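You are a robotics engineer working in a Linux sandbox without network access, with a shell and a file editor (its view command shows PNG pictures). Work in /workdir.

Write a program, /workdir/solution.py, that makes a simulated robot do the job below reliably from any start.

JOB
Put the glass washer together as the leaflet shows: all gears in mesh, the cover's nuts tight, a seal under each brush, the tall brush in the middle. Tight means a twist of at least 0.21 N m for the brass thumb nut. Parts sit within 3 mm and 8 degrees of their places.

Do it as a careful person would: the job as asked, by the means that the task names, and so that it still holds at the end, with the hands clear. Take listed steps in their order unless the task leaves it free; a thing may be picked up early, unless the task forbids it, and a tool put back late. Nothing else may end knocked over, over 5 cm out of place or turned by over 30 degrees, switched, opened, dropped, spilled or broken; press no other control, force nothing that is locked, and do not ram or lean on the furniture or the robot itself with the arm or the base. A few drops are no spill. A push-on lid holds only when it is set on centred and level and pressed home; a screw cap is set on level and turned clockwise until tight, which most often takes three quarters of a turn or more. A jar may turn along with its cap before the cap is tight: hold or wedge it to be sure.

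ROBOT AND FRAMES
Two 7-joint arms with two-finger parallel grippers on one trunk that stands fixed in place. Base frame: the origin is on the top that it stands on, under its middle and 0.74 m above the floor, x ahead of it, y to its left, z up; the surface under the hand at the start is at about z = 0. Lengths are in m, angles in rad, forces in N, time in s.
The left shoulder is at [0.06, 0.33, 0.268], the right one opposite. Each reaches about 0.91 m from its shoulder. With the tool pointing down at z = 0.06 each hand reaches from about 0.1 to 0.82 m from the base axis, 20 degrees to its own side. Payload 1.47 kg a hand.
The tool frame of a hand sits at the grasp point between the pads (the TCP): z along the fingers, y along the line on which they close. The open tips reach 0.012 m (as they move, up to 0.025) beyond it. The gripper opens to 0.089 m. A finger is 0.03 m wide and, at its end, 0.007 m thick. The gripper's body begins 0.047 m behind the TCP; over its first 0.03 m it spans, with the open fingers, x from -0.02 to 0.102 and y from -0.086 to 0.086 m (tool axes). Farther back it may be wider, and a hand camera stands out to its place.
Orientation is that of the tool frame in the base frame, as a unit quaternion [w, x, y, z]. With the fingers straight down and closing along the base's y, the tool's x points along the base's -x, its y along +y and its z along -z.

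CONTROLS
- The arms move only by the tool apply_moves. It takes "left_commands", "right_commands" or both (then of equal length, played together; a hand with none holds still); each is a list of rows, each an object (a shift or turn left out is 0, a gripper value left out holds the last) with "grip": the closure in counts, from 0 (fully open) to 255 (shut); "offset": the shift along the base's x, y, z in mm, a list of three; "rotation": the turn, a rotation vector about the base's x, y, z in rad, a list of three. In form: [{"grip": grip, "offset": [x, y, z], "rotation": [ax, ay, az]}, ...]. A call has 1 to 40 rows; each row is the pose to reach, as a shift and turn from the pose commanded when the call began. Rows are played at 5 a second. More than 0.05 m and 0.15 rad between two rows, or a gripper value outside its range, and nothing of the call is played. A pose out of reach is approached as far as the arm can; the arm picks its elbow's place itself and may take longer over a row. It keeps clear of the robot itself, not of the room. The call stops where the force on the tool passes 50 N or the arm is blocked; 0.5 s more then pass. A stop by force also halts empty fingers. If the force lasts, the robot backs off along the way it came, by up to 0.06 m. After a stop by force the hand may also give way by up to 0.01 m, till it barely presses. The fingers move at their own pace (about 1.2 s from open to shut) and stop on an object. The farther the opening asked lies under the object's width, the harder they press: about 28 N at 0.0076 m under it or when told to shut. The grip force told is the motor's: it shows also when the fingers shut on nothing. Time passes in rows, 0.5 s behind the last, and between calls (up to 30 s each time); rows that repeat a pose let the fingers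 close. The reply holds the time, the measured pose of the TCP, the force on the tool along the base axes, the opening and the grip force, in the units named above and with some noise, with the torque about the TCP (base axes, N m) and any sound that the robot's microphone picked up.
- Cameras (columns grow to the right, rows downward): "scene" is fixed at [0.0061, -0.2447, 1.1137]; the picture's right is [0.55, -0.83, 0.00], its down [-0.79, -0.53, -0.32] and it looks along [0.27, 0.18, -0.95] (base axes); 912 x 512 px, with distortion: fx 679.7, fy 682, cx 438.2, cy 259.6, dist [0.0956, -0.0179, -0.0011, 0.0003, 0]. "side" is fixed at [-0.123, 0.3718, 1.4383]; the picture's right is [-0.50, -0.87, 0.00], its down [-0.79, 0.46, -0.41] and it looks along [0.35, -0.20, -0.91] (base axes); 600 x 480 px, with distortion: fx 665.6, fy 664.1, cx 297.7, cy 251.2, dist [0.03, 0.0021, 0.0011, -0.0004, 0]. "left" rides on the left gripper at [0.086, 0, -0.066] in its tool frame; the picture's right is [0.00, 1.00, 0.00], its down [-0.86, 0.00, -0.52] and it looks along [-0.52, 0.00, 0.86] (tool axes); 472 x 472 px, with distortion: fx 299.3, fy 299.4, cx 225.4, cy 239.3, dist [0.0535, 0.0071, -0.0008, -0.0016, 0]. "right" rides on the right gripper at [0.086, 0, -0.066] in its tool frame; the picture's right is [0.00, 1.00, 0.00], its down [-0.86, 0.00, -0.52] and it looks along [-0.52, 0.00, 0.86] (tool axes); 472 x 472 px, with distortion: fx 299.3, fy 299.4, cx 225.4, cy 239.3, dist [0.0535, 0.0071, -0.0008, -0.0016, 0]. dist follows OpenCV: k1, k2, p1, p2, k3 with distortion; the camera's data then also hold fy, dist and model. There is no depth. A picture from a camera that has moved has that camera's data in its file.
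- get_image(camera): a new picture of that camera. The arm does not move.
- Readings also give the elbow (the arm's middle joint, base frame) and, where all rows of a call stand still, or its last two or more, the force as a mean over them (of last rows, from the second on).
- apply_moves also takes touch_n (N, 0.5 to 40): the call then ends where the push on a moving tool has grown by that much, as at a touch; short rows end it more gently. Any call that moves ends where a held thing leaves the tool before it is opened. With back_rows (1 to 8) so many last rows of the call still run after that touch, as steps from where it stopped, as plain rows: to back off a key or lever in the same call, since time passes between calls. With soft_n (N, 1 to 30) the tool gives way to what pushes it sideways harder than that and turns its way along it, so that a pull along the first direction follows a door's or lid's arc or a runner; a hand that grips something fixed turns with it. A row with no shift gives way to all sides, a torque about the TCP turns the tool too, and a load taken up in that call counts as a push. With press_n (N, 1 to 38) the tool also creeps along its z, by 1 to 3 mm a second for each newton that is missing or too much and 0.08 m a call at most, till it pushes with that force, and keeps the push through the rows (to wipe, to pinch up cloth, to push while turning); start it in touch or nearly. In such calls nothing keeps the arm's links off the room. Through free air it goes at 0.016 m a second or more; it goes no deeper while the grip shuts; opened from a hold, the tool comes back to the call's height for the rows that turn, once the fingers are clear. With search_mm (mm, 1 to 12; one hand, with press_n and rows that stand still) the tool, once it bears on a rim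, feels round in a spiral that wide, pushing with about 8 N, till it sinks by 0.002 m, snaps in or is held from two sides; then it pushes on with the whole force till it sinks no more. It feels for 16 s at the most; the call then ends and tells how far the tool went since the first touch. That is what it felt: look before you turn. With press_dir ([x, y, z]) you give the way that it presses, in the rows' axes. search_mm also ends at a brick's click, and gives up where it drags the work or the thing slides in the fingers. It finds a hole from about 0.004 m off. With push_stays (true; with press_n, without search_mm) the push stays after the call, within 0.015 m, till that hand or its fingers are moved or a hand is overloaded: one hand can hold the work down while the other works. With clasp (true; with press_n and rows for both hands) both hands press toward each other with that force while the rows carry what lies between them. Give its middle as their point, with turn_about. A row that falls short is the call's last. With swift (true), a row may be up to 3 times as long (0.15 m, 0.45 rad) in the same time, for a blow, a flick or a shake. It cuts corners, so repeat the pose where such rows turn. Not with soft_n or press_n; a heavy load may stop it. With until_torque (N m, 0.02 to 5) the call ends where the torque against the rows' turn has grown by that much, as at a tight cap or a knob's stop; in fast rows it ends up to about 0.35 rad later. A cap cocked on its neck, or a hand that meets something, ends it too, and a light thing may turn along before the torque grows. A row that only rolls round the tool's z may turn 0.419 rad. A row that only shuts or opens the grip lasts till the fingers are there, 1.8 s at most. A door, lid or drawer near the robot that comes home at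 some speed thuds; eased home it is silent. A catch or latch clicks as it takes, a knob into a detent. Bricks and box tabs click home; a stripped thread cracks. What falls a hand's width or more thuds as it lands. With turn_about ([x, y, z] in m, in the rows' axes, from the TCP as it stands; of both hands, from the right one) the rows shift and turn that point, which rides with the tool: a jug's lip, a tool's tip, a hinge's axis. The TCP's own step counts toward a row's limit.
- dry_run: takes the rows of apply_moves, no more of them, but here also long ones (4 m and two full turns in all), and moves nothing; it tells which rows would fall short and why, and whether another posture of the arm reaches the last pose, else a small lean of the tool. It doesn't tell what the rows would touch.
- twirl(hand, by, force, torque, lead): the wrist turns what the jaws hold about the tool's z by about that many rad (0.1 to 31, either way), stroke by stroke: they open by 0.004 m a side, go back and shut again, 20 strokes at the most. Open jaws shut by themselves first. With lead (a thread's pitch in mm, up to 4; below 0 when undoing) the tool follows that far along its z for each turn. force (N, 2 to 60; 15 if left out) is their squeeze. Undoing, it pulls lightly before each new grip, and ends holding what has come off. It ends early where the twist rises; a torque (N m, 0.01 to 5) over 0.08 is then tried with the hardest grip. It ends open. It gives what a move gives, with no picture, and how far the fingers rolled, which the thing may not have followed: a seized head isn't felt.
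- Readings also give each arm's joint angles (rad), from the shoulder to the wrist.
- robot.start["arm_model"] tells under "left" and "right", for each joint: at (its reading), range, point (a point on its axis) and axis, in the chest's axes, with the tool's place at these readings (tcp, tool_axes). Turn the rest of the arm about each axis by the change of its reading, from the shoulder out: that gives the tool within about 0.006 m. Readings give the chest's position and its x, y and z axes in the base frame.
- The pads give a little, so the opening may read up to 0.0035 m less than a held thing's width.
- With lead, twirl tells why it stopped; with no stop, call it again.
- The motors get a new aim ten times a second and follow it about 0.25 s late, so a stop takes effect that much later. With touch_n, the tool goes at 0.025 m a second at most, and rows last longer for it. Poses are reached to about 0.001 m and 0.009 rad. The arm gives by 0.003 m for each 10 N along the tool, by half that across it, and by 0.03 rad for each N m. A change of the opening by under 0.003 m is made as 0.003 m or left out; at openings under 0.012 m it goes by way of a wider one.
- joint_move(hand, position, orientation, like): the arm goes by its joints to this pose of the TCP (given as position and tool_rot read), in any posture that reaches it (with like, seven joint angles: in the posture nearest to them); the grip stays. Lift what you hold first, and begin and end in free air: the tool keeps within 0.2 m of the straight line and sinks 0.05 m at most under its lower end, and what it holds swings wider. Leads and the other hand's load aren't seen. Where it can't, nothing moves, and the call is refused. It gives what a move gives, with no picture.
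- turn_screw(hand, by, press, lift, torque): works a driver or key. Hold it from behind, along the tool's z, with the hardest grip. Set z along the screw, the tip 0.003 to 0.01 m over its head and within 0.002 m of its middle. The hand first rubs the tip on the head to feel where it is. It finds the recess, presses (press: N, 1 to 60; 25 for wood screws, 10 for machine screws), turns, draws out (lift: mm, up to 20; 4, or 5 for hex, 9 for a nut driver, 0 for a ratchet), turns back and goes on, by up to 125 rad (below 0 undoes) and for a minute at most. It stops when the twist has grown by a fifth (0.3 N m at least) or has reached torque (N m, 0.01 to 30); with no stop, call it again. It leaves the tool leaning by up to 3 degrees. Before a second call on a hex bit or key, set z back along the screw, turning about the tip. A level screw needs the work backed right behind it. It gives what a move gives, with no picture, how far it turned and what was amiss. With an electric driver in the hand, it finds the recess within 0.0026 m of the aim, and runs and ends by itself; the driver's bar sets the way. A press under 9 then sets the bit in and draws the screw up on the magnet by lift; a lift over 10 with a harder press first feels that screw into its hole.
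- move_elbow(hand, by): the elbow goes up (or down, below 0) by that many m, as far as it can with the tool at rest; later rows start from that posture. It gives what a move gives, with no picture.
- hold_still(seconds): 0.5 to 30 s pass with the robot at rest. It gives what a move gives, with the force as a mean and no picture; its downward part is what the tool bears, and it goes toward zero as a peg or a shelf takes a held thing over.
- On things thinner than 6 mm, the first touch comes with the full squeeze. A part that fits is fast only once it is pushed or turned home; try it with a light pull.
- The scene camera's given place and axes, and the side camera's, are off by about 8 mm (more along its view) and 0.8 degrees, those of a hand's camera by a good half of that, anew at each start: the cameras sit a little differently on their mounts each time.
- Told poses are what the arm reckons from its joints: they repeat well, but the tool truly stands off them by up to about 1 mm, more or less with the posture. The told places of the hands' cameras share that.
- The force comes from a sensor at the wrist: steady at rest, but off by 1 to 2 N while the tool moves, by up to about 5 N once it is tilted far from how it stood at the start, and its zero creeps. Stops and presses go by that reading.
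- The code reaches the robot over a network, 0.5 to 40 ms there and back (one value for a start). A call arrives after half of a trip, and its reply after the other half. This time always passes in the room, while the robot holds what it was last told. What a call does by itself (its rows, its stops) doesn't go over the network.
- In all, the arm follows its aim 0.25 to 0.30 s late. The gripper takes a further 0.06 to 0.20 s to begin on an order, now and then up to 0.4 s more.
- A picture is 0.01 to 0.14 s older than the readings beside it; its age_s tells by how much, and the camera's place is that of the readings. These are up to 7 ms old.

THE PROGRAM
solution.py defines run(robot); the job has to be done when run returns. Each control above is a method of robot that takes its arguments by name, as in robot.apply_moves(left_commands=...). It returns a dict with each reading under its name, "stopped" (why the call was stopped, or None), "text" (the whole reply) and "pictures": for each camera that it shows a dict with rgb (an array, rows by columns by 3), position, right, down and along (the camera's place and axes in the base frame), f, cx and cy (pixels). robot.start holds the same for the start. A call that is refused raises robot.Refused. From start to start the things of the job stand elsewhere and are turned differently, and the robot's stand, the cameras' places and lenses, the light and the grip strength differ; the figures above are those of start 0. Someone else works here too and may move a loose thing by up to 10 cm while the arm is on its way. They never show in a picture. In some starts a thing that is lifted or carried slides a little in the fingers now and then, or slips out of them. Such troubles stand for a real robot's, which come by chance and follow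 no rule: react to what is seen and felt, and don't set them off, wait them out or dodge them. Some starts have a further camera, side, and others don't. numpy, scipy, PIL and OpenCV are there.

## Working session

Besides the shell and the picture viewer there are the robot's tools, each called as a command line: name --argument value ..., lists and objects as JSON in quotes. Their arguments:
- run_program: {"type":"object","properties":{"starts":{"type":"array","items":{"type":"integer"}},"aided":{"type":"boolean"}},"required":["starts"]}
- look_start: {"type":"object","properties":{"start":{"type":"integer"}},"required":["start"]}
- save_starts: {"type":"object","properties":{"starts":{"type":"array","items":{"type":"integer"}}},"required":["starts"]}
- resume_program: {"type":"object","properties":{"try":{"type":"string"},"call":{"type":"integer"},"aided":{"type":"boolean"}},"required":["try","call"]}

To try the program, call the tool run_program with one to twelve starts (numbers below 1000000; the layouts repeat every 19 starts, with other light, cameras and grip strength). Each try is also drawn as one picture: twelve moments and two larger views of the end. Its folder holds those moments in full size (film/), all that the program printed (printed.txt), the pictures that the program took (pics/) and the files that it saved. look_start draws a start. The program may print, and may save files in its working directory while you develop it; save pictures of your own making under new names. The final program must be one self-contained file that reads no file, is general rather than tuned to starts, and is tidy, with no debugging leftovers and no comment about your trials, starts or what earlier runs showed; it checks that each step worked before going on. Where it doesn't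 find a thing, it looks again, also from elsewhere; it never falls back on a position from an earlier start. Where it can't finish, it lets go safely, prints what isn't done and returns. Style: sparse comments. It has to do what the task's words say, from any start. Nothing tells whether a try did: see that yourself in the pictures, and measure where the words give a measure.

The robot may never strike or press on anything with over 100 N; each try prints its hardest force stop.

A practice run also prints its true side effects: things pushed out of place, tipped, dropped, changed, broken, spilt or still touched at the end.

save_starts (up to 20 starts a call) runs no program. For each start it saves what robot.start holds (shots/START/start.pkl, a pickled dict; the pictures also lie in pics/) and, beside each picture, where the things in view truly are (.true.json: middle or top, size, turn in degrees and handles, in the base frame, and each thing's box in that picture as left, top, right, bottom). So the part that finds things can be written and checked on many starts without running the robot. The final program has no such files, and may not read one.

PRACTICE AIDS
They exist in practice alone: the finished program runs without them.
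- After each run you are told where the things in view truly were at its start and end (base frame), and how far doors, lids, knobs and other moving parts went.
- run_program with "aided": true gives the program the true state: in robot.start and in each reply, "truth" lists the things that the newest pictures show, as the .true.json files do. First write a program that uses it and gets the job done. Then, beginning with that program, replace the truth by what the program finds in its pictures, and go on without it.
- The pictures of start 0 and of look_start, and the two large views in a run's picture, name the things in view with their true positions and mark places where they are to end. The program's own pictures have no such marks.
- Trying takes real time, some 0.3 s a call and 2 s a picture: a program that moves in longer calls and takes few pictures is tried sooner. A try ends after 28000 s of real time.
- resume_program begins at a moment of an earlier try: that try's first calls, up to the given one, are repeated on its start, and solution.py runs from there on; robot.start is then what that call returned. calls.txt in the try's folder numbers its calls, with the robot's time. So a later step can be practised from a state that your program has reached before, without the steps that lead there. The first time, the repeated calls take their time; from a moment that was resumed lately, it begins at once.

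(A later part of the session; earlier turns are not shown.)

```bash
cd /workdir; ls; wc -l src/*.py
```

```text
dev
pics
runs
shots
solution.py
src
src_v1
start0
  238 src/a_shapes.py
  239 src/b_vision.py
  139 src/c_find.py
   58 src/d_bench.py
  200 src/e_arm.py
  422 src/f_job.py
   43 src/z_debug.py
 1339 total
```

```bash
cd /workdir; cat src/a_shapes.py src/b_vision.py
```

```text
"""Puts the glass washer together. Lengths are in mm, headings and leans in degrees."""
from dataclasses import dataclass
from itertools import product

import cv2
import numpy as np
from scipy.spatial.transform import Rotation

inverse = np.linalg.inv
UP = np.array([0.0, 0.0, 1.0])


class Trouble(Exception):
    """A step did not work."""


# ---------------------------------------------------------------- geometry

def length(vectors):
    return np.linalg.norm(vectors, axis=-1)


def wrap(angle, period=360):
    return (angle + period / 2) % period - period / 2


def azimuth(vector):
    return np.degrees(np.arctan2(vector[1], vector[0]))


def toward(heading):
    a = np.radians(heading)
    return np.stack([np.cos(a), np.sin(a), 0 * a], -1)


def turn(vector):
    return cv2.Rodrigues(np.array(vector, float))[0]


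def turn_between(start, end):
    return Rotation.from_matrix(end[:3, :3] @ start[:3, :3].T).as_rotvec()


def frame(position=(0, 0, 0), rotation=np.eye(3)):
    pose = np.eye(4)
    pose[:3, :3], pose[:3, 3] = rotation, position
    return pose


def upright(x, y, z=0, yaw=0):
    return frame((x, y, z), turn(np.radians(yaw) * UP))


def nudge(change):
    """A small shift in mm and turn in mrad."""
    return frame(change[:3], turn(np.array(change[3:6]) / 1000))


def nudged(pose, change):
    return frame(pose[:3, 3] + change[:3], nudge(change)[:3, :3] @ pose[:3, :3])


def raised(pose, by):
    return frame(by * UP) @ pose


def at_height(pose, z):
    return raised(pose, z - pose[2, 3])


def spun(pose, by):
    return frame(pose[:3, 3], turn(np.radians(by) * UP) @ pose[:3, :3])


def carry(pose, points):
    return np.asarray(points) @ pose[:3, :3].T + pose[:3, 3]


def apart(a, b):
    return length(a[:2, 3] - b[:2, 3])


def tool_pose(position, heading, lean=0):
    """The camera sits toward the heading; a positive lean swings the fingers that way."""
    down = turn(np.radians(heading) * UP) @ np.diag([1.0, -1.0, -1.0])
    return frame(position, down @ turn([0, np.radians(lean), 0]))


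def heading_of(tool):
    return wrap(azimuth(tool[:, 1]) + 90)


# ---------------------------------------------------------------- the parts

@dataclass(eq=False)
class Piece:
    """A convex bit of a part, and how its outline stands out in a picture."""
    points: np.ndarray
    contrast: str = None
    level: float = None     # higher pieces hide lower ones
    foot: float = -np.inf   # the outline counts from this height up

    def __post_init__(self):
        if self.level is None:
            self.level = self.points[:, 2].max()


@dataclass(eq=False)
class Kind:
    name: str
    count: int
    pieces: list
    blocks: list       # the room that it takes up
    width: float = 0   # between the pads
    hold: float = 0    # height of the fingertips over its underside
    period: float = 0  # turn that maps it onto itself, 0 if it is round

    def __post_init__(self):
        self.height = max(top for *_, top in self.blocks)
        self.radius = length(self.blocks[0][2:4]) + self.blocks[0][4]
        self.opening = max(self.width + 9, 34)


@dataclass(eq=False)
class Part:
    kind: Kind
    pose: np.ndarray

    @property
    def position(self):
        return self.pose[:3, 3]


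def rings(*profile, at=(0, 0), n=24):
    around = toward(np.arange(n) * 360 / n)
    return np.vstack([radius * around + (*at, z) for radius, z in profile])


def box(xs, ys, zs):
    return np.array(list(product(xs, ys, zs)), float)


def teeth(count, *flank):
    tooth = [(r, side * w, z) for r, w in flank for side in (-1, 1) for z in (2.2, 9.8)]
    tooth = np.vstack([tooth, box((flank[0][0], flank[-1][0] - .7), (-.4, .4), (0, 12))])
    return [Piece(carry(upright(0, 0, 0, k * 360 / count), tooth), 'any') for k in range(count)]


def block(radius, top, at=(0, 0), half=(0, 0)):
    """An upright box with rounded corners."""
    return (*at, *half, radius, top)


def rim(w, h, radius, top):
    return [block(radius, top, at, half) for s in (-1, 1) for at, half in (((s * w, 0), (0, h)), ((0, s * h), (w, 0)))]


def brush(name, count, height):
    pieces = [Piece(rings((23, 5), (23, height - 24)), 'fuzzy'),
              Piece(rings((11, height - 20), (11, height - 2), (9, height)), 'any', foot=height - 16)]
    return Kind(name, count, pieces, [block(25, height - 20), block(11, height)], 22, height - 18)


PITCH = 40.85
PINS = [(PITCH, PITCH), (0, 0), (-PITCH, PITCH), (-PITCH, -PITCH), (PITCH, -PITCH)]
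DRIVE_PIN = (89.0, PITCH)
STUDS = [(-102.85, 0), (102.85, 0)]
TRAY_TOP, FLOOR, RIM, PIN_TOP, DRIVE_PIN_TOP, STUD_TOP, SHAFT_TOP = 5, 50, 68, 80.5, 66.5, 88, 135
PLATE, BOSS, THREAD = 4.7, 20.7, 1.3

BASE = Kind('base', 1,
            [Piece(box((-124.6, 124.6), (-86.7, 86.7), [RIM]), 'dark'),
             Piece(box((-124.6, 124.6), (-86.7, 86.7), (0, RIM))),
             Piece(rings((2.9, DRIVE_PIN_TOP - 1.3), (1.9, DRIVE_PIN_TOP), at=DRIVE_PIN), 'glint', RIM + 1)]
            + [Piece(rings((4, PIN_TOP - 2), (2.5, PIN_TOP), at=p), 'glint') for p in PINS]
            + [Piece(rings((3, 72), (3, STUD_TOP - 1), (2, STUD_TOP), at=p), 'any', foot=74) for p in STUDS],
            [block(0, FLOOR - 10, half=(124, 86)), *rim(122, 84, 2.6, RIM)]
            + [block(4, PIN_TOP, p) for p in PINS] + [block(5, STUD_TOP, p) for p in STUDS], period=360)
PINION = Kind('pinion', 1,
              [Piece(rings((13.3, 0), (13.3, 12)), 'any'), Piece(rings((3.9, 16)), 'any'),
               *teeth(8, (12, 3.5), (19.3, 2.9), (23.3, 1))],
              [block(23, 12), block(8, 16)], 43.5, 2.5, 45)
GEAR = Kind('gear', 5,
            [Piece(rings((23.4, 0), (23.4, 12)), 'any'), Piece(rings((7, 12), (7, 82), (4.2, 85)), 'any', foot=50),
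             *teeth(12, (22, 3.9), (29.7, 2.7), (33, 1.2))],
            [block(33, 12), block(7, 85)], 14, 50, 30)
COVER = Kind('cover', 1,
             [Piece(box((-125, 125), (-87, 87), (0, PLATE)), 'any'), Piece(rings((19, BOSS)), 'any'),
              Piece(rings((7.9, BOSS + .1)), 'dark')]
             + [Piece(rings((7.9, PLATE + .1), at=p), 'dark') for p in PINS if any(p)]
             + [Piece(rings((3.9, PLATE + .1), at=p), 'dark') for p in STUDS],
             [block(0, 0, half=(125, 87)), block(19, BOSS)], 38, 6.5, 180)
NUT = Kind('nut', 2,
           [Piece(rings((13.8, 4), (13.8, 15.2)), 'any'), Piece(rings((13.8, 15.3)), 'any'),
            Piece(rings((4.15, 15.4)), 'dark')], [block(14, 15.3)], 28, 4)
SEAL = Kind('seal', 5,
            [Piece(rings((12.2, 0), (12.2, 9.9)), 'any'), Piece(rings((12.25, 10)), 'any'),
             Piece(rings((8.5, 10.1)), 'any')], [block(12.25, 10)], 24.5, 2)
SHORT_BRUSH = brush('short brush', 4, 110)
TALL_BRUSH = brush('tall brush', 1, 150)
LOOSE_KINDS = TALL_BRUSH, SHORT_BRUSH, GEAR, COVER, PINION, NUT, SEAL
STUD = Kind('stud', 2, [Piece(rings((3, 72), (3, STUD_TOP - 1), (2, STUD_TOP)), 'any', foot=75),
                        Piece(rings((2, STUD_TOP)), 'any', STUD_TOP + .1)], [block(3, STUD_TOP)])
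SHAFT = Kind('shaft', 5, [Piece(rings((7, 95), (7, SHAFT_TOP - 3), (4.2, SHAFT_TOP)), 'any', foot=105),
                          Piece(rings((4.2, SHAFT_TOP)), 'any', SHAFT_TOP + .1)], [block(7, SHAFT_TOP)])


def fingertip(gap):
    """How far the fingers reach beyond the TCP at this opening."""
    return np.sqrt(55 ** 2 - (gap / 2 - 9) ** 2) - 29.9


def finger_pieces(gap):
    tip, half = fingertip(gap), gap / 2

    def plate(width, ys, end):
        return np.vstack([box((-width, width), ys, (tip - 50, end - 2)), box((2 - width, width - 2), ys, [end])])

    knuckle = np.vstack([box((-10, 17), (half + 2, half + 17), [tip - 40]),
                         box((-10, 17), (half + 1, half + 50), [tip - 68]),
                         box([20], (4 + half / 3, 60), [-50])])
    one = [Piece(plate(15.07, (half + .12, half + 2), tip - .98), 'dark', 1000),
           Piece(plate(15.54, (half + 2, half + 7.07), tip - .13), 'dark', 1000),
           Piece(box((-10, 11), (half + 4, half + 13.5), (tip - 50, tip - 10.5)), None, 1001),
           Piece(knuckle, None, 1001)]
    return one + [Piece(piece.points * (1, -1, 1), piece.contrast, piece.level) for piece in one]


def hand_discs(gap):
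    """The hand's underside, as x, y, z and radius in the tool frame."""
    tip, half = fingertip(gap), gap / 2
    one = [(x, half + 3.5, tip, 3.5) for x in (-12, -6, 0, 6, 12)]
    one += [(x, half + y, tip - z, 6) for x in (-7, 7)
            for y, z in ((7, 11), (7, 25), (10, 40), (19, 48), (30, 56), (41, 64))]
    one += [(x, y, -47, 12) for x in (-12, 12) for y in (13, 40)] + [(0, 20, z, 38) for z in (-90, -140)]
    one += [(x, 0, z, 14) for x, z in ((45, -70), (64, -60), (80, -47), (92, -47), (92, -85))]
    one += [(x, 13, z, 14) for x in (-40, -58) for z in (-100, -150)] + [(0, 15, -200, 48)]
    return np.vstack([one, np.multiply(one, (1, -1, 1, 1))])


# ---------------------------------------------------------------- measuring in pictures

MOUNT = frame((86.4, 0, -66), turn([0, -0.5436, 0]) @ turn(np.pi / 2 * UP))


@dataclass
class Trace:
    """Points along an outline, with their pixels and outward normals."""
    contrast: str
    points: np.ndarray
    pixels: np.ndarray
    normals: np.ndarray


class View:
    """A picture of a hand camera."""

    def __init__(self, picture, position, gap, mount):
        axes = np.stack([picture['right'], picture['down'], picture['along']], 1)
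        self.tool = frame(position, Rotation.from_matrix(axes).as_matrix() @ MOUNT[:3, :3].T)
        self.gap, self.mount = gap, mount
        self.focal = np.array([picture['f'], picture.get('fy', picture['f'])])
        self.centre = np.array([picture['cx'], picture['cy']])
        self.distortion = np.array(picture.get('dist', [0] * 5), float)
        self.rgb = picture['rgb'].astype(np.float32)
        grey = self.rgb.mean(2)
        self.channels = {'any': self.rgb, 'dark': -grey, 'glint': 80 * np.log(grey + 10),
                         'fuzzy': cv2.GaussianBlur(-160 * np.log(grey + 20), (0, 0), 2)}

    @property
    def camera(self):
        return self.tool @ self.mount

    def pixels(self, points):
        """Projects points that are given in the camera's frame."""
        x, y = np.clip(points[:, :2] / np.maximum(points[:, 2:], 1), -4, 4).T
        k1, k2, p1, p2, k3 = self.distortion
        r = np.minimum(x * x + y * y, 2)
        gain = 1 + r * (k1 + r * (k2 + r * k3)) + 2 * (p1 * y + p2 * x)
        return np.c_[x * gain + p2 * r, y * gain + p1 * r] * self.focal + self.centre

    def project(self, points):
        return self.pixels(carry(inverse(self.camera), points))

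    def layers(self, parts, hand=True):
        """For each pixel, the level of the highest known piece that covers it."""
        image = np.full(self.rgb.shape[:2], -100, np.float32)
        for pieces, pose in [(p.kind.pieces, p.pose) for p in parts] + hand * [(finger_pieces(self.gap), self.tool)]:
            self.outlines(pieces, inverse(self.camera) @ pose, pose[2, 3], image)
        return image

    def outlines(self, pieces, relative, z, layers, step=1.5):
        """Paints pieces into the layers; gives points along their outlines, as pixels too, and their normals."""
        found = []
        for piece in pieces:
            points = piece.points
            seen = carry(relative, points)
            if seen[:, 2].max() < 30:
                continue
            if seen[:, 2].min() < 20:
                points = clipped(points, seen[:, 2] - 20)
                seen = carry(relative, points)
            flat = seen[:, :2] / seen[:, 2:] * self.focal
            hull = cv2.convexHull(flat.astype(np.float32), returnPoints=False)[:, 0]
            hull = np.r_[hull, hull[0]]
            way = np.r_[0, np.cumsum(length(np.diff(flat[hull], axis=0)))]
            stops = np.linspace(0, way[-1], int(np.clip(way[-1] / step, 6, 1500)), endpoint=False)
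            weighted = np.c_[points[hull], np.ones(len(hull))] / seen[hull, 2:]
            weighted = np.stack([np.interp(stops, way, column) for column in weighted.T], 1)
            points = weighted[:, :3] / weighted[:, 3:]
            pixels = self.pixels(carry(relative, points))
            along = np.roll(pixels, -1, 0) - np.roll(pixels, 1, 0)
            paint(layers, pixels, z + piece.level)
            found.append((piece, points, pixels, along[:, ::-1] * (1, -1) / (length(along)[:, None] + 1e-9)))
        return found

    def traces(self, pieces, relative, z, layers):
        """The outlines that nothing hides, one trace for each sort of contrast."""
        layers, rows = layers.copy(), {}
        for piece, points, pixels, normals in self.outlines(pieces, relative, z, layers):
            level = z + piece.level
            free = ((points[:, 2] > piece.foot) & (sample(layers, pixels + 2 * normals, np.inf) < level - .05)
                    & (sample(layers, pixels - 1.5 * normals, np.inf) < level + .05))
            if piece.contrast and free.any():
                rows.setdefault(piece.contrast, []).append(np.c_[points, pixels, normals][free])
        return [Trace(contrast, *np.hsplit(np.vstack(group), [3, 5])) for contrast, group in rows.items()]

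    def steps(self, trace, shifts, width):
        """The step in the picture across each point of a trace, for rows of shifts."""
        inner, outer = (cv2.remap(self.channels[trace.contrast],
                                  (trace.pixels + side * width * trace.normals + shifts).astype(np.float32), None,
                                  cv2.INTER_LINEAR if width > 1 else cv2.INTER_CUBIC, borderMode=cv2.BORDER_REPLICATE)
                        for side in (-1, 1))
        return length(inner - outer) / 1.7 if trace.contrast == 'any' else inner - outer

    def edges(self, trace, reach):
        """Offsets along the normals to the best edges nearby, and their weights."""
        weight = .2 if trace.contrast == 'fuzzy' else 1
        reach += 5 * (1 - weight)
        offsets = np.arange(-reach, reach + .01, .25)
        steps = self.steps(trace, offsets[:, None, None] * trace.normals, .75)
        peaks = (steps[1:-1] >= steps[:-2]) & (steps[1:-1] >= steps[2:])
        best = np.argmax(peaks * steps[1:-1] * np.exp(-.35 * (offsets[1:-1, None] / reach) ** 2), 0)
        columns = np.arange(len(best))
        before, top, after = (steps[best + k, columns] for k in range(3))
        fine = np.clip(.5 * (before - after) / np.minimum(before - 2 * top + after, -1e-6), -1, 1)
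        return offsets[best + 1] + .25 * fine, weight * (peaks[best, columns] & (top > 4))

    def share(self, traces):
        """How much of the sharp outlines lies on edges."""
        edges = [self.edges(trace, 3) for trace in traces if trace.contrast != 'fuzzy']
        return np.concatenate([np.zeros(8)] + [weights * (abs(offsets) < 1.2) for offsets, weights in edges]).mean()


def clipped(points, depth):
    """What remains of a convex set of points where depth is positive."""
    front, back = depth > 0, depth <= 0
    share = depth[front, None] / (depth[front, None] - depth[back])
    cuts = points[front, None] + share[..., None] * (points[back] - points[front, None])
    return np.vstack([points[front], cuts.reshape(-1, 3)])


def sample(image, pixels, outside=0):
    column, row = np.round(pixels).astype(int).T
    inside = (column > 1) & (row > 1) & (column < image.shape[1] - 2) & (row < image.shape[0] - 2)
    return np.where(inside, image[row * inside, column * inside], outside)


def paint(layers, outline, level):
    low = np.clip(outline.min(0), 0, layers.shape[::-1]).astype(int)
    high = np.clip(outline.max(0) + 2, 0, layers.shape[::-1]).astype(int)
    window = layers[low[1]:high[1], low[0]:high[0]]
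    if window.size:
        mask = cv2.fillPoly(np.zeros(window.shape, np.uint8), [np.round(outline - low).astype(np.int32)], 1)
        window[(mask > 0) & (window < level)] = level


class Fit:
    """Finds the parameters that lay outlines on edges.

    A sight is (view, pieces, z, layers); relatives(parameters) gives each one's pose in its camera's frame.
    """

    def __init__(self, sights, relatives, count):
        self.sights, self.relatives, self.x = sights, relatives, np.zeros(count)

    def traces(self):
        return [view.traces(pieces, relative, z, layers)
                for (view, pieces, z, layers), relative in zip(self.sights, self.relatives(self.x))]

    def flows(self):
        """Each trace with its view, and how its pixels move with each parameter."""
        nearby = [self.relatives(self.x + change / 100) for change in np.eye(len(self.x))]
        return [(view, trace, 100 * np.stack([view.pixels(carry(p, trace.points)) - trace.pixels for p in poses]))
                for (view, *_), traces, poses in zip(self.sights, self.traces(), zip(*nearby)) for trace in traces]

    def search(self, ranges, blur=1.7):
        """Tries many values within the ranges, ever closer round the best ones."""
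        flows = [(view, Trace(t.contrast, t.points[::k], t.pixels[::k], t.normals[::k]), flow[:, ::k], k ** .5)
                 for view, t, flow in self.flows() for k in [len(t.points) // 150 + 1]]
        dice, best = np.random.default_rng(0), np.zeros((30, len(self.x)))
        for size, width, count in ((1, blur, 80), (.15, blur ** .5, 25), (.05, 1.1, 15)):
            trials = np.vstack([best, *(best + size * np.multiply(ranges, dice.uniform(-1, 1, (count, *best.shape))))])
            scores = sum(weight * np.tanh(view.steps(trace, np.tensordot(trials, flow, 1), width) / 15).sum(1)
                         for view, trace, flow, weight in flows)
            best = trials[np.argsort(-scores * np.ones(len(trials)), kind='stable')[:30]]
        self.x = self.x + best[0]
        return self

    def refine(self, spread, reaches=(4, 3, 2, 1.5)):
        """Robust least squares; the last unknown is how far blur swells all outlines."""
        prior = np.diag(np.r_[spread, .1] ** -2.0)
        for reach in reaches:
            rows = [np.zeros((0, len(prior) + 1))]
            for view, trace, flow in self.flows():
                offsets, weights = view.edges(trace, reach)
                rows.append(np.c_[(flow * trace.normals).sum(2).T, np.ones(len(offsets)), offsets] * weights[:, None])
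            slopes, offsets = np.vstack(rows)[:, :-1], np.vstack(rows)[:, -1]
            step = np.zeros(len(prior))
            for _ in range(8):
                weighted = slopes.T / (1 + ((slopes @ step - offsets) * 3 / reach) ** 2)
                step = np.linalg.solve(weighted @ slopes + prior, weighted @ offsets - prior @ np.r_[self.x, 0])
            self.x = self.x + step[:-1]
        return self

    def shares(self):
        return [view.share(traces) for (view, *_), traces in zip(self.sights, self.traces())]


def slid(pose, change):
    """Moved about on its support."""
    return nudged(pose, np.r_[change[:2], 0, 0, 0, change[2]])


def measure(view, part, others, slack):
    """Refines where a part stands; gives its pose and how well it matches."""
    kind = part.kind
    reach = apart(part.pose, view.camera) + kind.radius
    before = [other for other in others if other is not part and apart(other.pose, view.camera) - other.kind.radius < reach]
    sight = view, kind.pieces, part.position[2], view.layers(before)
    ranges = slack, slack, 1000 * min(slack / kind.radius, np.radians(kind.period / 2)) + .01
    fit = Fit([sight], lambda x: [inverse(view.camera) @ slid(part.pose, x)], 3).search(ranges).refine(ranges)
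    return slid(part.pose, fit.x), fit.shares()[0]


def measure_held(view, load, ranges, spread):
    """Refines how a part lies between the pads: across and along the fingers, tipped and spun."""
    pads = frame((0, 0, fingertip(view.gap) - 8))

    def shifted(x):
        return pads @ nudge([x[0], x[4], x[1], 0, x[2], 0]) @ inverse(pads) @ load.pose @ nudge([0, 0, 0, 0, 0, x[3]])

    camera = inverse(view.mount) @ np.diag([1, view.gap / SEAL.width if load.kind is SEAL else 1, 1, 1])
    fit = Fit([(view, load.kind.pieces, 0, view.layers([]))], lambda x: [camera @ shifted(x)], 5)
    spin = 1500 / load.kind.radius if load.kind.period else .01
    fit.search((*ranges, spin, 0)).refine((*spread, spin, .1))
    return shifted(fit.x), fit.shares()[0]


def calibrate(views, base=None, others=()):
    """Finds how the camera sits on the hand: from the fingers, and from the base seen from several sides."""
    mount = views[0].mount
    sights = [(view, finger_pieces(view.gap), 0, view.layers([], hand=False)) for view in views]
    if base is None:
        fit = Fit(sights, lambda x: [inverse(mount @ nudge(x))] * len(views), 6)
        fit.search((12, 12, 24, 0, 0, 0), 4).search((2, 2, 4, 0, 0, 25)).refine([10] * 3 + [3] * 3)
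        return mount @ nudge(fit.x), None

    def relatives(x):
        camera, place = inverse(mount @ nudge(x)), slid(base.pose, x[6:9])
        return [camera] * len(views) + [camera @ inverse(view.tool @ nudge(error)) @ place
                                        for view, error in zip(views, x[9:].reshape(-1, 6))]

    sights += [(view, BASE.pieces, 0, view.layers(others)) for view in views]
    spread = [10] * 8 + [50] + ([.2] * 3 + [.7] * 3) * len(views)
    x = Fit(sights, relatives, len(spread)).refine(spread, (6, 5, 4, 3, 2, 1.5, 1.5)).x
    return mount @ nudge(x), slid(base.pose, x[6:9])
```

```bash
cd /workdir; cat src/c_find.py src/d_bench.py src/e_arm.py
```

```text
# ---------------------------------------------------------------- finding parts

CELL = 2
GRID = np.stack(np.meshgrid(np.arange(-100, 700, CELL), np.arange(-800, 800, CELL), [0.0]), -1)[:, :, 0]
HUES = {SEAL: (-20, 10), PINION: (10, 29), NUT: (29, 62), TALL_BRUSH: (-155, -115), 'tray': (125, 175)}


def colour_mask(view, kind):
    rgb = cv2.GaussianBlur(view.rgb, (0, 0), .8)
    grey = rgb.mean(2)
    plain = (grey > 70) & (grey < 235) & (np.ptp(rgb, axis=2) < .35 * grey) & (rgb[..., 1] < 1.07 * grey)
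    white = np.median(np.vstack([rgb[plain], (150, 140, 130)]), 0)
    hue, saturation, value = cv2.split(cv2.cvtColor((rgb / white).astype(np.float32), cv2.COLOR_RGB2HSV))
    if kind is SHORT_BRUSH:
        return value < .42
    low, high = HUES[kind]
    vivid = {TALL_BRUSH: .6, 'tray': .22}.get(kind, .36)
    return (wrap(hue) > low) & (wrap(hue) < high) & (saturation > vivid) & (value > .2)


def top_view(views, images, layers, z, step=1):
    """The images blended on a level plane, leaving out what known things hide; NaN where unseen."""
    points = (GRID[::step, ::step] + z * UP).reshape(-1, 3)
    total = weights = 0
    for view, image, levels in zip(views, images, layers):
        pixels = view.project(points).astype(np.float32).reshape(len(GRID) // step, -1, 2)
        distance = length(points - view.camera[:3, 3]).reshape(pixels.shape[:2])
        free = (cv2.dilate(levels, np.ones((5, 5))) < z).astype(np.uint8)
        weight = cv2.remap(free, pixels, None, cv2.INTER_NEAREST) * (distance < 620) / distance ** 3
        total = total + weight * cv2.remap(image.astype(np.float32), pixels, None, cv2.INTER_LINEAR)
        weights = weights + weight
    return total / np.where(weights > 0, weights, np.nan)


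def ring_mean(image, inner, outer, waves=0):
    """For each cell, the mean over a ring round it, or the strength and phase of a wave along that ring."""
    side = np.arange(-(outer // CELL), outer // CELL + 1) * CELL
    offsets = side + 1j * side[:, None]
    ring = (abs(offsets) >= inner) & (abs(offsets) <= outer)
    kernel = ring * np.exp(1j * waves * np.angle(offsets)) / ring.sum()
    image = np.nan_to_num(image)
    return cv2.filter2D(image, -1, kernel.real) + (1j * cv2.filter2D(image, -1, kernel.imag) if waves else 0)


def peaks(score, least, spacing, most=10):
    score = np.nan_to_num(score)
    for _ in range(most):
        cell = np.unravel_index(score.argmax(), score.shape)
        if score[cell] < least:
            return
        yield cell
        cv2.circle(score, (int(cell[1]), int(cell[0])), spacing // CELL, 0, -1)


def spot_coloured(kind, views, layers, z):
    seen = top_view(views, [colour_mask(view, kind) for view in views], layers, z + 8)
    radius = int(kind.radius) + 2
    score = ring_mean(seen, 0, radius) - 2 * ring_mean(seen, radius + 5, radius + 10)
    return [upright(*GRID[cell]) for cell in peaks(score, .27, 24)]


def spot_gears(kind, views, layers, z):
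    grey = top_view(views, [view.channels['glint'] for view in views], layers, z + 9)
    seen = np.isfinite(grey) * 1.0
    detail = np.tanh((grey - ring_mean(grey, 0, 8) / (ring_mean(seen, 0, 8) + 1e-6)) / 5)
    wave = ring_mean(detail, 24, 31, 12)
    return [upright(*GRID[cell], np.angle(wave[cell], deg=True) / 12 + flip)
            for cell in peaks(abs(wave), .17, 50) for flip in (0, 15)]


def spot_brushes(kind, views, layers, z):
    masks = [colour_mask(view, kind) for view in views]
    slices = [top_view(views, masks, layers, z + h) for h in np.linspace(15, kind.height - 30, 4)]
    cap = top_view(views, [view.channels['glint'] for view in views], layers, z + kind.height)
    body = np.mean([ring_mean(cut, 13, 21) - .5 * ring_mean(cut, 32, 42) for cut in slices], 0)
    score = body + np.clip(ring_mean(cap, 0, 8) - ring_mean(cap, 13, 19), -50, 50) / 250
    return [upright(*GRID[cell]) for cell in peaks(score * (body > .35), .55, 44)]


def spot_plates(kind, views, layers, z):
    """Looks for the rectangle that base and cover share."""
    corners = kind.pieces[0].points
    grey = top_view(views, [view.rgb[..., 0] ** .5 for view in views], layers, z + corners[:, 2].max(), 2)
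    down, across = np.gradient(cv2.GaussianBlur(grey, (5, 5), 1))
    slope = np.nan_to_num(across + 1j * down)
    grain = np.fft.fft2(slope ** 2 / (abs(slope) ** 2 + .03))
    (w, h, _), run = corners.max(0), np.linspace(-1, 1, 50)
    outline = np.r_[w + 1j * h * run, -w + 1j * h * run, w * run + 1j * h, w * run - 1j * h] / (2 * CELL)
    found = []
    for yaw in np.arange(0, 180, 2.5):
        spin, template = np.exp(1j * np.radians(yaw)), np.zeros(grey.shape, complex)
        cells = np.round(outline * spin)
        np.add.at(template, (cells.imag.astype(int), cells.real.astype(int)), np.repeat([1, -1], 100) * spin ** 2 / 200)
        score = np.fft.ifft2(grain * np.fft.fft2(template).conj()).real
        found += [(score[cell], upright(*GRID[::2, ::2][cell], yaw)) for cell in peaks(score, .3, 10, 4)]
    poses = []
    for _, pose in sorted(found, key=lambda item: -item[0]):
        if all(apart(pose, other) > 12 for other in poses):
            poses.append(pose)
    return poses[:5]


SPOTTERS = {BASE: spot_plates, COVER: spot_plates, GEAR: spot_gears, TALL_BRUSH: spot_brushes, SHORT_BRUSH: spot_brushes}


def find_trays(views):
    green = top_view(views, [colour_mask(view, 'tray') for view in views], [view.layers([]) for view in views], 10)
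    mask = cv2.morphologyEx((green > .4).astype(np.uint8), cv2.MORPH_CLOSE, np.ones((25, 25)))
    outlines = cv2.findContours(mask, cv2.RETR_EXTERNAL, cv2.CHAIN_APPROX_SIMPLE)[0]
    return [(upright(*GRID[0, 0, :2] + CELL * np.array(centre), 0, yaw), np.array(size) * CELL / 2)
            for centre, size, yaw in map(cv2.minAreaRect, outlines) if min(size) * CELL > 150]


def sighting(part, views, layers, others, slack):
    """Measures a part in the views that show it best; gives its pose, how well it matches and how much shows."""
    points = carry(part.pose, np.vstack([piece.points for piece in part.kind.pieces[:2]]))
    shown = [(sample(levels, view.project(points), np.inf) < points[:, 2]).mean() for view, levels in zip(views, layers)]
    worth = [seen ** 3 / length(view.camera[:3, 3] - part.position) for view, seen in zip(views, shown)]
    pose, share = max((measure(views[k], part, others, slack) for k in np.argsort(worth)[-2:]
                       if worth[k] >= .6 * max(worth)), key=lambda result: result[1])
    return pose, share, max(shown)


def find(kind, views, others, support, count):
    """The best standing parts of a kind in the views, besides the others; support gives the height under a place."""
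    layers = [view.layers(others) for view in views]
    scored = []
    for pose in SPOTTERS.get(kind, spot_coloured)(kind, views, layers, 0 if kind is BASE else 4):
        part = Part(kind, at_height(pose, 0 if kind is BASE else support(pose)))
        part.pose, share, _ = sighting(part, views, layers, others, 10)
        scored.append((share, part))
    found = []
    for share, part in sorted(scored, key=lambda item: -item[0]):
        alone = all(apart(part.pose, other.pose) > 22 for other in found + others)
        if alone and share > (.7 if kind in (BASE, COVER) else .5):
            found.append(part)
    return found[:count]


# ---------------------------------------------------------------- the bench

NICHE_WIDTH, NICHE_FRONT, NICHE_HEIGHT = 490, 300, 602  # room that the arms may count on, before they see more


class Bench:
    """What is known to stand where."""

    def __init__(self):
        self.base = None
        self.loose = []
        self.fitted = []  # posed in the frame of the base
        self.trays = []
        self.furniture = []
        self.vacated = []

    def mark_leaflet(self, cover):
        """The leaflet leans back from just behind the cover's tray, with the wall behind it."""
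        steps = [block(0, top, (215 + top / 2.2, 0), (120, 270)) for top in range(60, 361, 60)]
        self.furniture = [(upright(*cover.position[:2]), steps + [block(0, 600, (500, 0), (190, 1500))])]

    def assembly(self):
        return [Part(part.kind, self.base.pose @ part.pose) for part in self.fitted]

    def parts(self):
        return ([self.base] if self.base else []) + self.assembly() + self.loose

    def missing(self, kind):
        return kind.count - sum(part.kind is kind for part in self.fitted + self.loose)

    def support(self, pose):
        on_tray = any((abs(carry(inverse(at), pose[:3, 3]))[:2] < half).all() for at, half in self.trays)
        return TRAY_TOP if on_tray else 0

    def extent(self, side):
        """How far to the left (1) or right (-1) there is room."""
        edges = [side * carry(at, box((-w, w), (-h, h), [0]))[:, 1] for at, (w, h) in self.trays]
        return max([NICHE_WIDTH] + [edge.max() + 170 for edge in edges])

    def crowding(self, tools, discs, margin, without=None):
        """A cost for each tool pose, for coming near known things or low over unknown ground."""
        groups = [(at, [block(0, -99, half=half), *rim(half[0] - 4, half[1] - 4, 4, 14)]) for at, half in self.trays]
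        groups += [(p.pose, p.kind.blocks if p is not without else [block(p.kind.radius, -99)]) for p in self.parts()]
        groups += [(upright(0, 0), [block(70, 600), block(56, 330, (60, 330)), block(56, 330, (60, -330))])]
        groups += self.furniture
        points = tools[:, None, :3, 3] + discs[:, :3] @ tools[:, :3, :3].transpose(0, 2, 1)
        cost, outside = np.zeros(len(tools)), np.inf
        for pose, blocks in groups:
            local = carry(inverse(pose), points)
            for x, y, w, h, radius, top in blocks:
                beside = length(np.maximum(abs(local[..., :2] - (x, y)) - (w, h), 0)) - radius
                outside = np.minimum(outside, beside) if top < 0 or w < 100 else outside
                clearance = np.maximum(beside - discs[:, 3], local[..., 2] - top).min(1)
                cost += np.maximum(1 - clearance / margin, 0) ** 2 * 10
        unknown = np.interp(outside + np.minimum(discs[:, 3], 26), (15, 35, 70, 300), (-99, 120, 135, 170))
        return cost + np.maximum(unknown - points[..., 2], 0).max(1) / 8


# ---------------------------------------------------------------- the arms

WIDE = 88.9


class Arm:
    def __init__(self, robot, name, bench):
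        self.robot, self.name, self.bench = robot, name, bench
        self.side = 1 if name == 'left' else -1
        model = {key: np.array(value) for key, value in robot.start['arm_model'][name].items()}
        chest = frame(1000 * np.array(robot.start['chest position']), np.array(robot.start['chest axes']).T)
        self.axes = model['axis'] @ chest[:3, :3].T
        self.pivots = carry(chest, 1000 * model['point'])
        self.home = chest @ frame(1000 * model['tcp'], model['tool_axes'].T)
        self.home_joints, self.limits = model['at'], model['range'].T
        self.shoulder = self.pivots[0]
        self.mount = MOUNT
        self.load = None  # posed in the tool frame
        self.read(robot.start)
        self.aim = self.pose

    def read(self, reply):
        def value(key):
            return np.array(reply[f'{self.name}_{key}'])

        self.pose = frame(1000 * value('position'), Rotation.from_quat(np.roll(value('tool_rot'), -1)).as_matrix())
        self.gap, self.joints = 1000 * float(value('finger_gap')), value('joint angles')
        self.force, self.twist, self.squeeze = value('contact_force'), value('ft_torque')[2], value('grip_force')

    def chain(self, joints):
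        """Tool poses, joint axes and pivots for rows of joint angles."""
        link, axes, pivots = np.tile(np.eye(4), (len(joints), 1, 1)), [], []
        for axis, pivot, angles in zip(self.axes, self.pivots, (joints - self.home_joints).T):
            axes.append(link[:, :3, :3] @ axis)
            pivots.append(link[:, :3, :3] @ pivot + link[:, :3, 3])
            link[:, :3, :3] = link[:, :3, :3] @ Rotation.from_rotvec(np.outer(angles, axis)).as_matrix()
            link[:, :3, 3] = pivots[-1] - link[:, :3, :3] @ pivot
        return link @ self.home, np.stack(axes, 1), np.stack(pivots, 1)

    def solve(self, joints, goals, rounds, free=1):
        """Follows the goals with the least change of the joints; also gives what is left and the last Jacobian."""
        for _ in range(rounds):
            tools, axes, pivots = self.chain(joints)
            turns = Rotation.from_matrix(goals[:, :3, :3] @ tools[:, :3, :3].transpose(0, 2, 1)).as_rotvec()
            error = np.c_[(goals - tools)[:, :3, 3] / 300, turns]
            slopes = np.dstack([np.cross(axes, tools[:, None, :3, 3] - pivots) / 300, axes]).transpose(0, 2, 1) * free
            back = slopes.transpose(0, 2, 1)
            step = (back @ np.linalg.solve(slopes @ back + 1e-4 * np.eye(6), error[..., None]))[..., 0]
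            joints = joints + step / np.maximum(abs(step).max(1, keepdims=True) / .3, 1)
        return joints, 300 * length(error), slopes

    def strain(self, joints):
        """A cost for each posture, for leaving the room or nearing a joint's end."""
        tools, axes, pivots = self.chain(joints)
        elbow, wrist = pivots[:, 3], pivots[:, 5]
        forearm = axes[:, 4] * np.sign(((elbow - wrist) * axes[:, 4]).sum(1, keepdims=True))
        balls = [(elbow - 55 * axes[:, 3], 58), (elbow + 15 * axes[:, 3], 58),
                 *[(wrist + d * forearm, 48) for d in (0, 60, 120, 180)],
                 *[(tools[:, :3] @ (x, 0, z, 1), r) for x, z, r in ((0, -235, 45), (0, -60, 90), (90, -66, 25))]]
        extents, cost = (self.bench.extent(1), self.bench.extent(-1)), 0
        for centre, radius in balls:
            x, y, z = centre.T
            ahead, above = x - NICHE_FRONT, z - NICHE_HEIGHT
            shelf = np.maximum(np.minimum(ahead, above), 0) - np.hypot(np.minimum(ahead, 0), np.minimum(above, 0))
            cost = np.maximum(cost, radius + np.max([shelf, y - extents[0], -y - extents[1]], 0))
        beyond = np.maximum(self.limits[0] - joints, joints - self.limits[1]).max(1)
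        return cost + 200 * np.maximum(beyond + .15, 0)

    def postures(self, goals, rises=()):
        """For each tool pose, the best way to hold the elbow for it and for rises from it, and its cost."""
        way = np.sign(self.axes[0, 2])
        outward = azimuth((goals[:, :3, 3] - 250 * goals[:, :3, 2] - self.shoulder).T)
        joints = np.tile([0, -.2, 0, 2.2, 0, 1.2, 0], (len(goals), 1))
        joints[:, 0] = way * np.radians(outward)
        joints[:, 6] = -way * np.radians(wrap(azimuth(goals[:, :3, 1].T) + 90 - outward))
        joints, _, _ = self.solve(joints, goals, 12, np.arange(7) != 2)
        count, goals, joints = len(goals), np.tile(goals, (2, 1, 1)), np.tile(joints, (2, 1))
        swing, options = np.outer(np.repeat([1, -1], count), np.eye(7)[2]), []
        for step in range(13):
            joints, miss, slopes = self.solve(joints, goals, 3)
            reached = [(joints, miss)] + [self.solve(joints, raised(goals, rise), 4)[:2] for rise in rises]
            cost = np.max([self.strain(angles) + np.maximum(short - 1, 0) for angles, short in reached], 0)
            options += [np.c_[cost + .4 * step, joints].reshape(2, count, 8)]
            idle = np.linalg.svd(slopes)[2][:, -1]
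            swing = idle * np.where((idle * swing).sum(1, keepdims=True) < 0, -1, 1)
            joints = joints + .22 * swing
        options = np.vstack(options)
        best = options[options[..., 0].argmin(0), np.arange(count)]
        return best[:, 1:], best[:, 0] + best[:, 7] ** 2 / 3

    def discs(self):
        discs = hand_discs(self.gap)
        if self.load:
            ends = carry(self.load.pose, [(0, 0, 0), (0, 0, self.load.kind.height)])
            discs = np.vstack([discs, np.c_[ends, [self.load.kind.radius] * 2]])
        return discs

    def route(self, goal, dip):
        """Postures to swing through: from above where the tool is to above the goal."""
        def hazard(stops):
            joints = np.vstack([np.linspace(a, b, 22) for a, b in zip(stops, stops[1:])])
            tools = self.chain(joints)[0]
            costs = self.strain(joints) + 2 * self.bench.crowding(tools, self.discs(), 14)
            return costs.max() - min(costs[0], present) + costs.mean() / 2 + tools[:, 2, 3].mean() / 60 + len(stops)

        present = self.strain(self.joints[None])[0]
        ends = np.vstack([self.joints, self.postures(goal[None], (-dip, np.clip(240 - goal[2, 3], 0, 80)))[0]])
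        heights = range(70, 390, 20)
        lifts = np.array([at_height(end, max(z, end[2, 3])) for z in heights for end in (self.pose, goal)])
        routes = list(self.solve(np.tile(ends, (len(heights), 1)), lifts, 7)[0].reshape(-1, 2, 7))
        best = min(routes, key=hazard)
        if hazard(best) > 10:
            middles = self.chain(np.mean(routes, 1))[0]
            detours = [(stops, at_height(frame((x, 0, 0)) @ middle, max(z, 200, goal[2, 3])))
                       for stops, middle, z in zip(routes, middles, heights) for x in (-120, -60, 0, 90)]
            vias = self.postures(np.array([pose for _, pose in detours]))[0]
            best = min([best] + [np.insert(stops, 1, via, 0) for (stops, _), via in zip(detours, vias)], key=hazard)
        return best, hazard(best)

    def command(self, control, **arguments):
        """Runs a control; tells whether it ended at a touch."""
        try:
            reply = getattr(self.robot, control)(**arguments)
        except self.robot.Refused as refusal:
            raise Trouble(f'the {self.name} arm refused a move: {refusal}') from None
        self.read(reply)
        stopped = reply['stopped'] or ''
        if stopped:
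            self.aim = self.pose
        if any(words in stopped for words in ('blocked', 'its limit', 'left the tool')):
            raise Trouble(stopped)
        return bool(stopped)

    def follow(self, poses, gap=None, **options):
        rows = [{'offset': (pose - self.aim)[:3, 3].tolist(), 'rotation': turn_between(self.aim, pose).tolist()}
                for pose in poses]
        if gap is not None:
            rows[0]['grip'] = float(np.clip(255 * (1 - gap / WIDE), 0, 255))
        touched = self.command('apply_moves', **{f'{self.name}_commands': rows}, **options)
        if not touched:
            self.aim = poses[-1]
        return touched

    def line(self, goal, step=35, **options):
        shift, swing = (goal - self.aim)[:3, 3], turn_between(self.aim, goal)
        count = min(int(max(length(shift) / step, length(swing) / .14)) + 1, 40)
        return self.follow([nudged(self.aim, np.r_[shift, 1000 * swing] * k / count) for k in range(1, count + 1)],
                           **options)

    def rise(self, by, **options):
        self.line(raised(self.aim, by), **options)

    def lower(self, z, force, step=3):
        """Goes straight down to a height or a touch; gives the height reached."""
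        start = self.aim
        if self.line(at_height(start, z), step, touch_n=force):
            self.aim = at_height(start, self.pose[2, 3])
        return self.pose[2, 3]

    def feel_for_hole(self):
        self.follow([self.aim] * 2, press_n=8, press_dir=[0, 0, -1], search_mm=4)
        self.aim = self.pose

    def grip(self, gap):
        self.follow([self.aim], gap)

    def swing(self, joints, goal):
        self.command('joint_move', hand=self.name, position=(goal[:3, 3] / 1000).tolist(), like=joints.tolist(),
                     orientation=np.roll(Rotation.from_matrix(goal[:3, :3]).as_quat(), 1).tolist())
        self.aim = goal if length((goal - self.pose)[:3, 3]) < 3 else self.pose

    def travel(self, goal, gap=None, dip=0):
        """Goes to a pose, in a posture from which the tool can sink by the dip."""
        stops, hazard = self.route(goal, dip)
        if hazard > 60:
            raise Trouble(f'the {self.name} arm has no clear way')
        tools = self.chain(stops)[0]
        tools[-1] = at_height(goal, max(tools[-1, 2, 3] - 1, goal[2, 3]))
        if tools[0, 2, 3] > self.pose[2, 3] + 3:
            self.line(at_height(self.aim, tools[0, 2, 3]))
        for joints, tool in zip(stops[1:], tools[1:]):
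            self.swing(joints, tool)
        if length((goal - self.aim)[:3, 3]) > .5 or (gap is not None and abs(gap - self.gap) > 3):
            self.line(goal, gap=gap)

    def settle(self, goal, point):
        """Goes to a pose nearby, and trims the aim till a point that rides with the tool is where it should be."""
        self.line(goal, 15)
        for _ in range(2):
            error = (carry(goal, point) - carry(self.pose, point)) * (1, 1, 0)
            if length(error) < .75:
                break
            self.line(frame(error) @ self.aim)

    def look(self):
        self.command('hold_still', seconds=.5)
        picture = self.robot.get_image(camera=self.name)['pictures'][self.name]
        return View(picture, self.pose[:3, 3], self.gap, self.mount)
```

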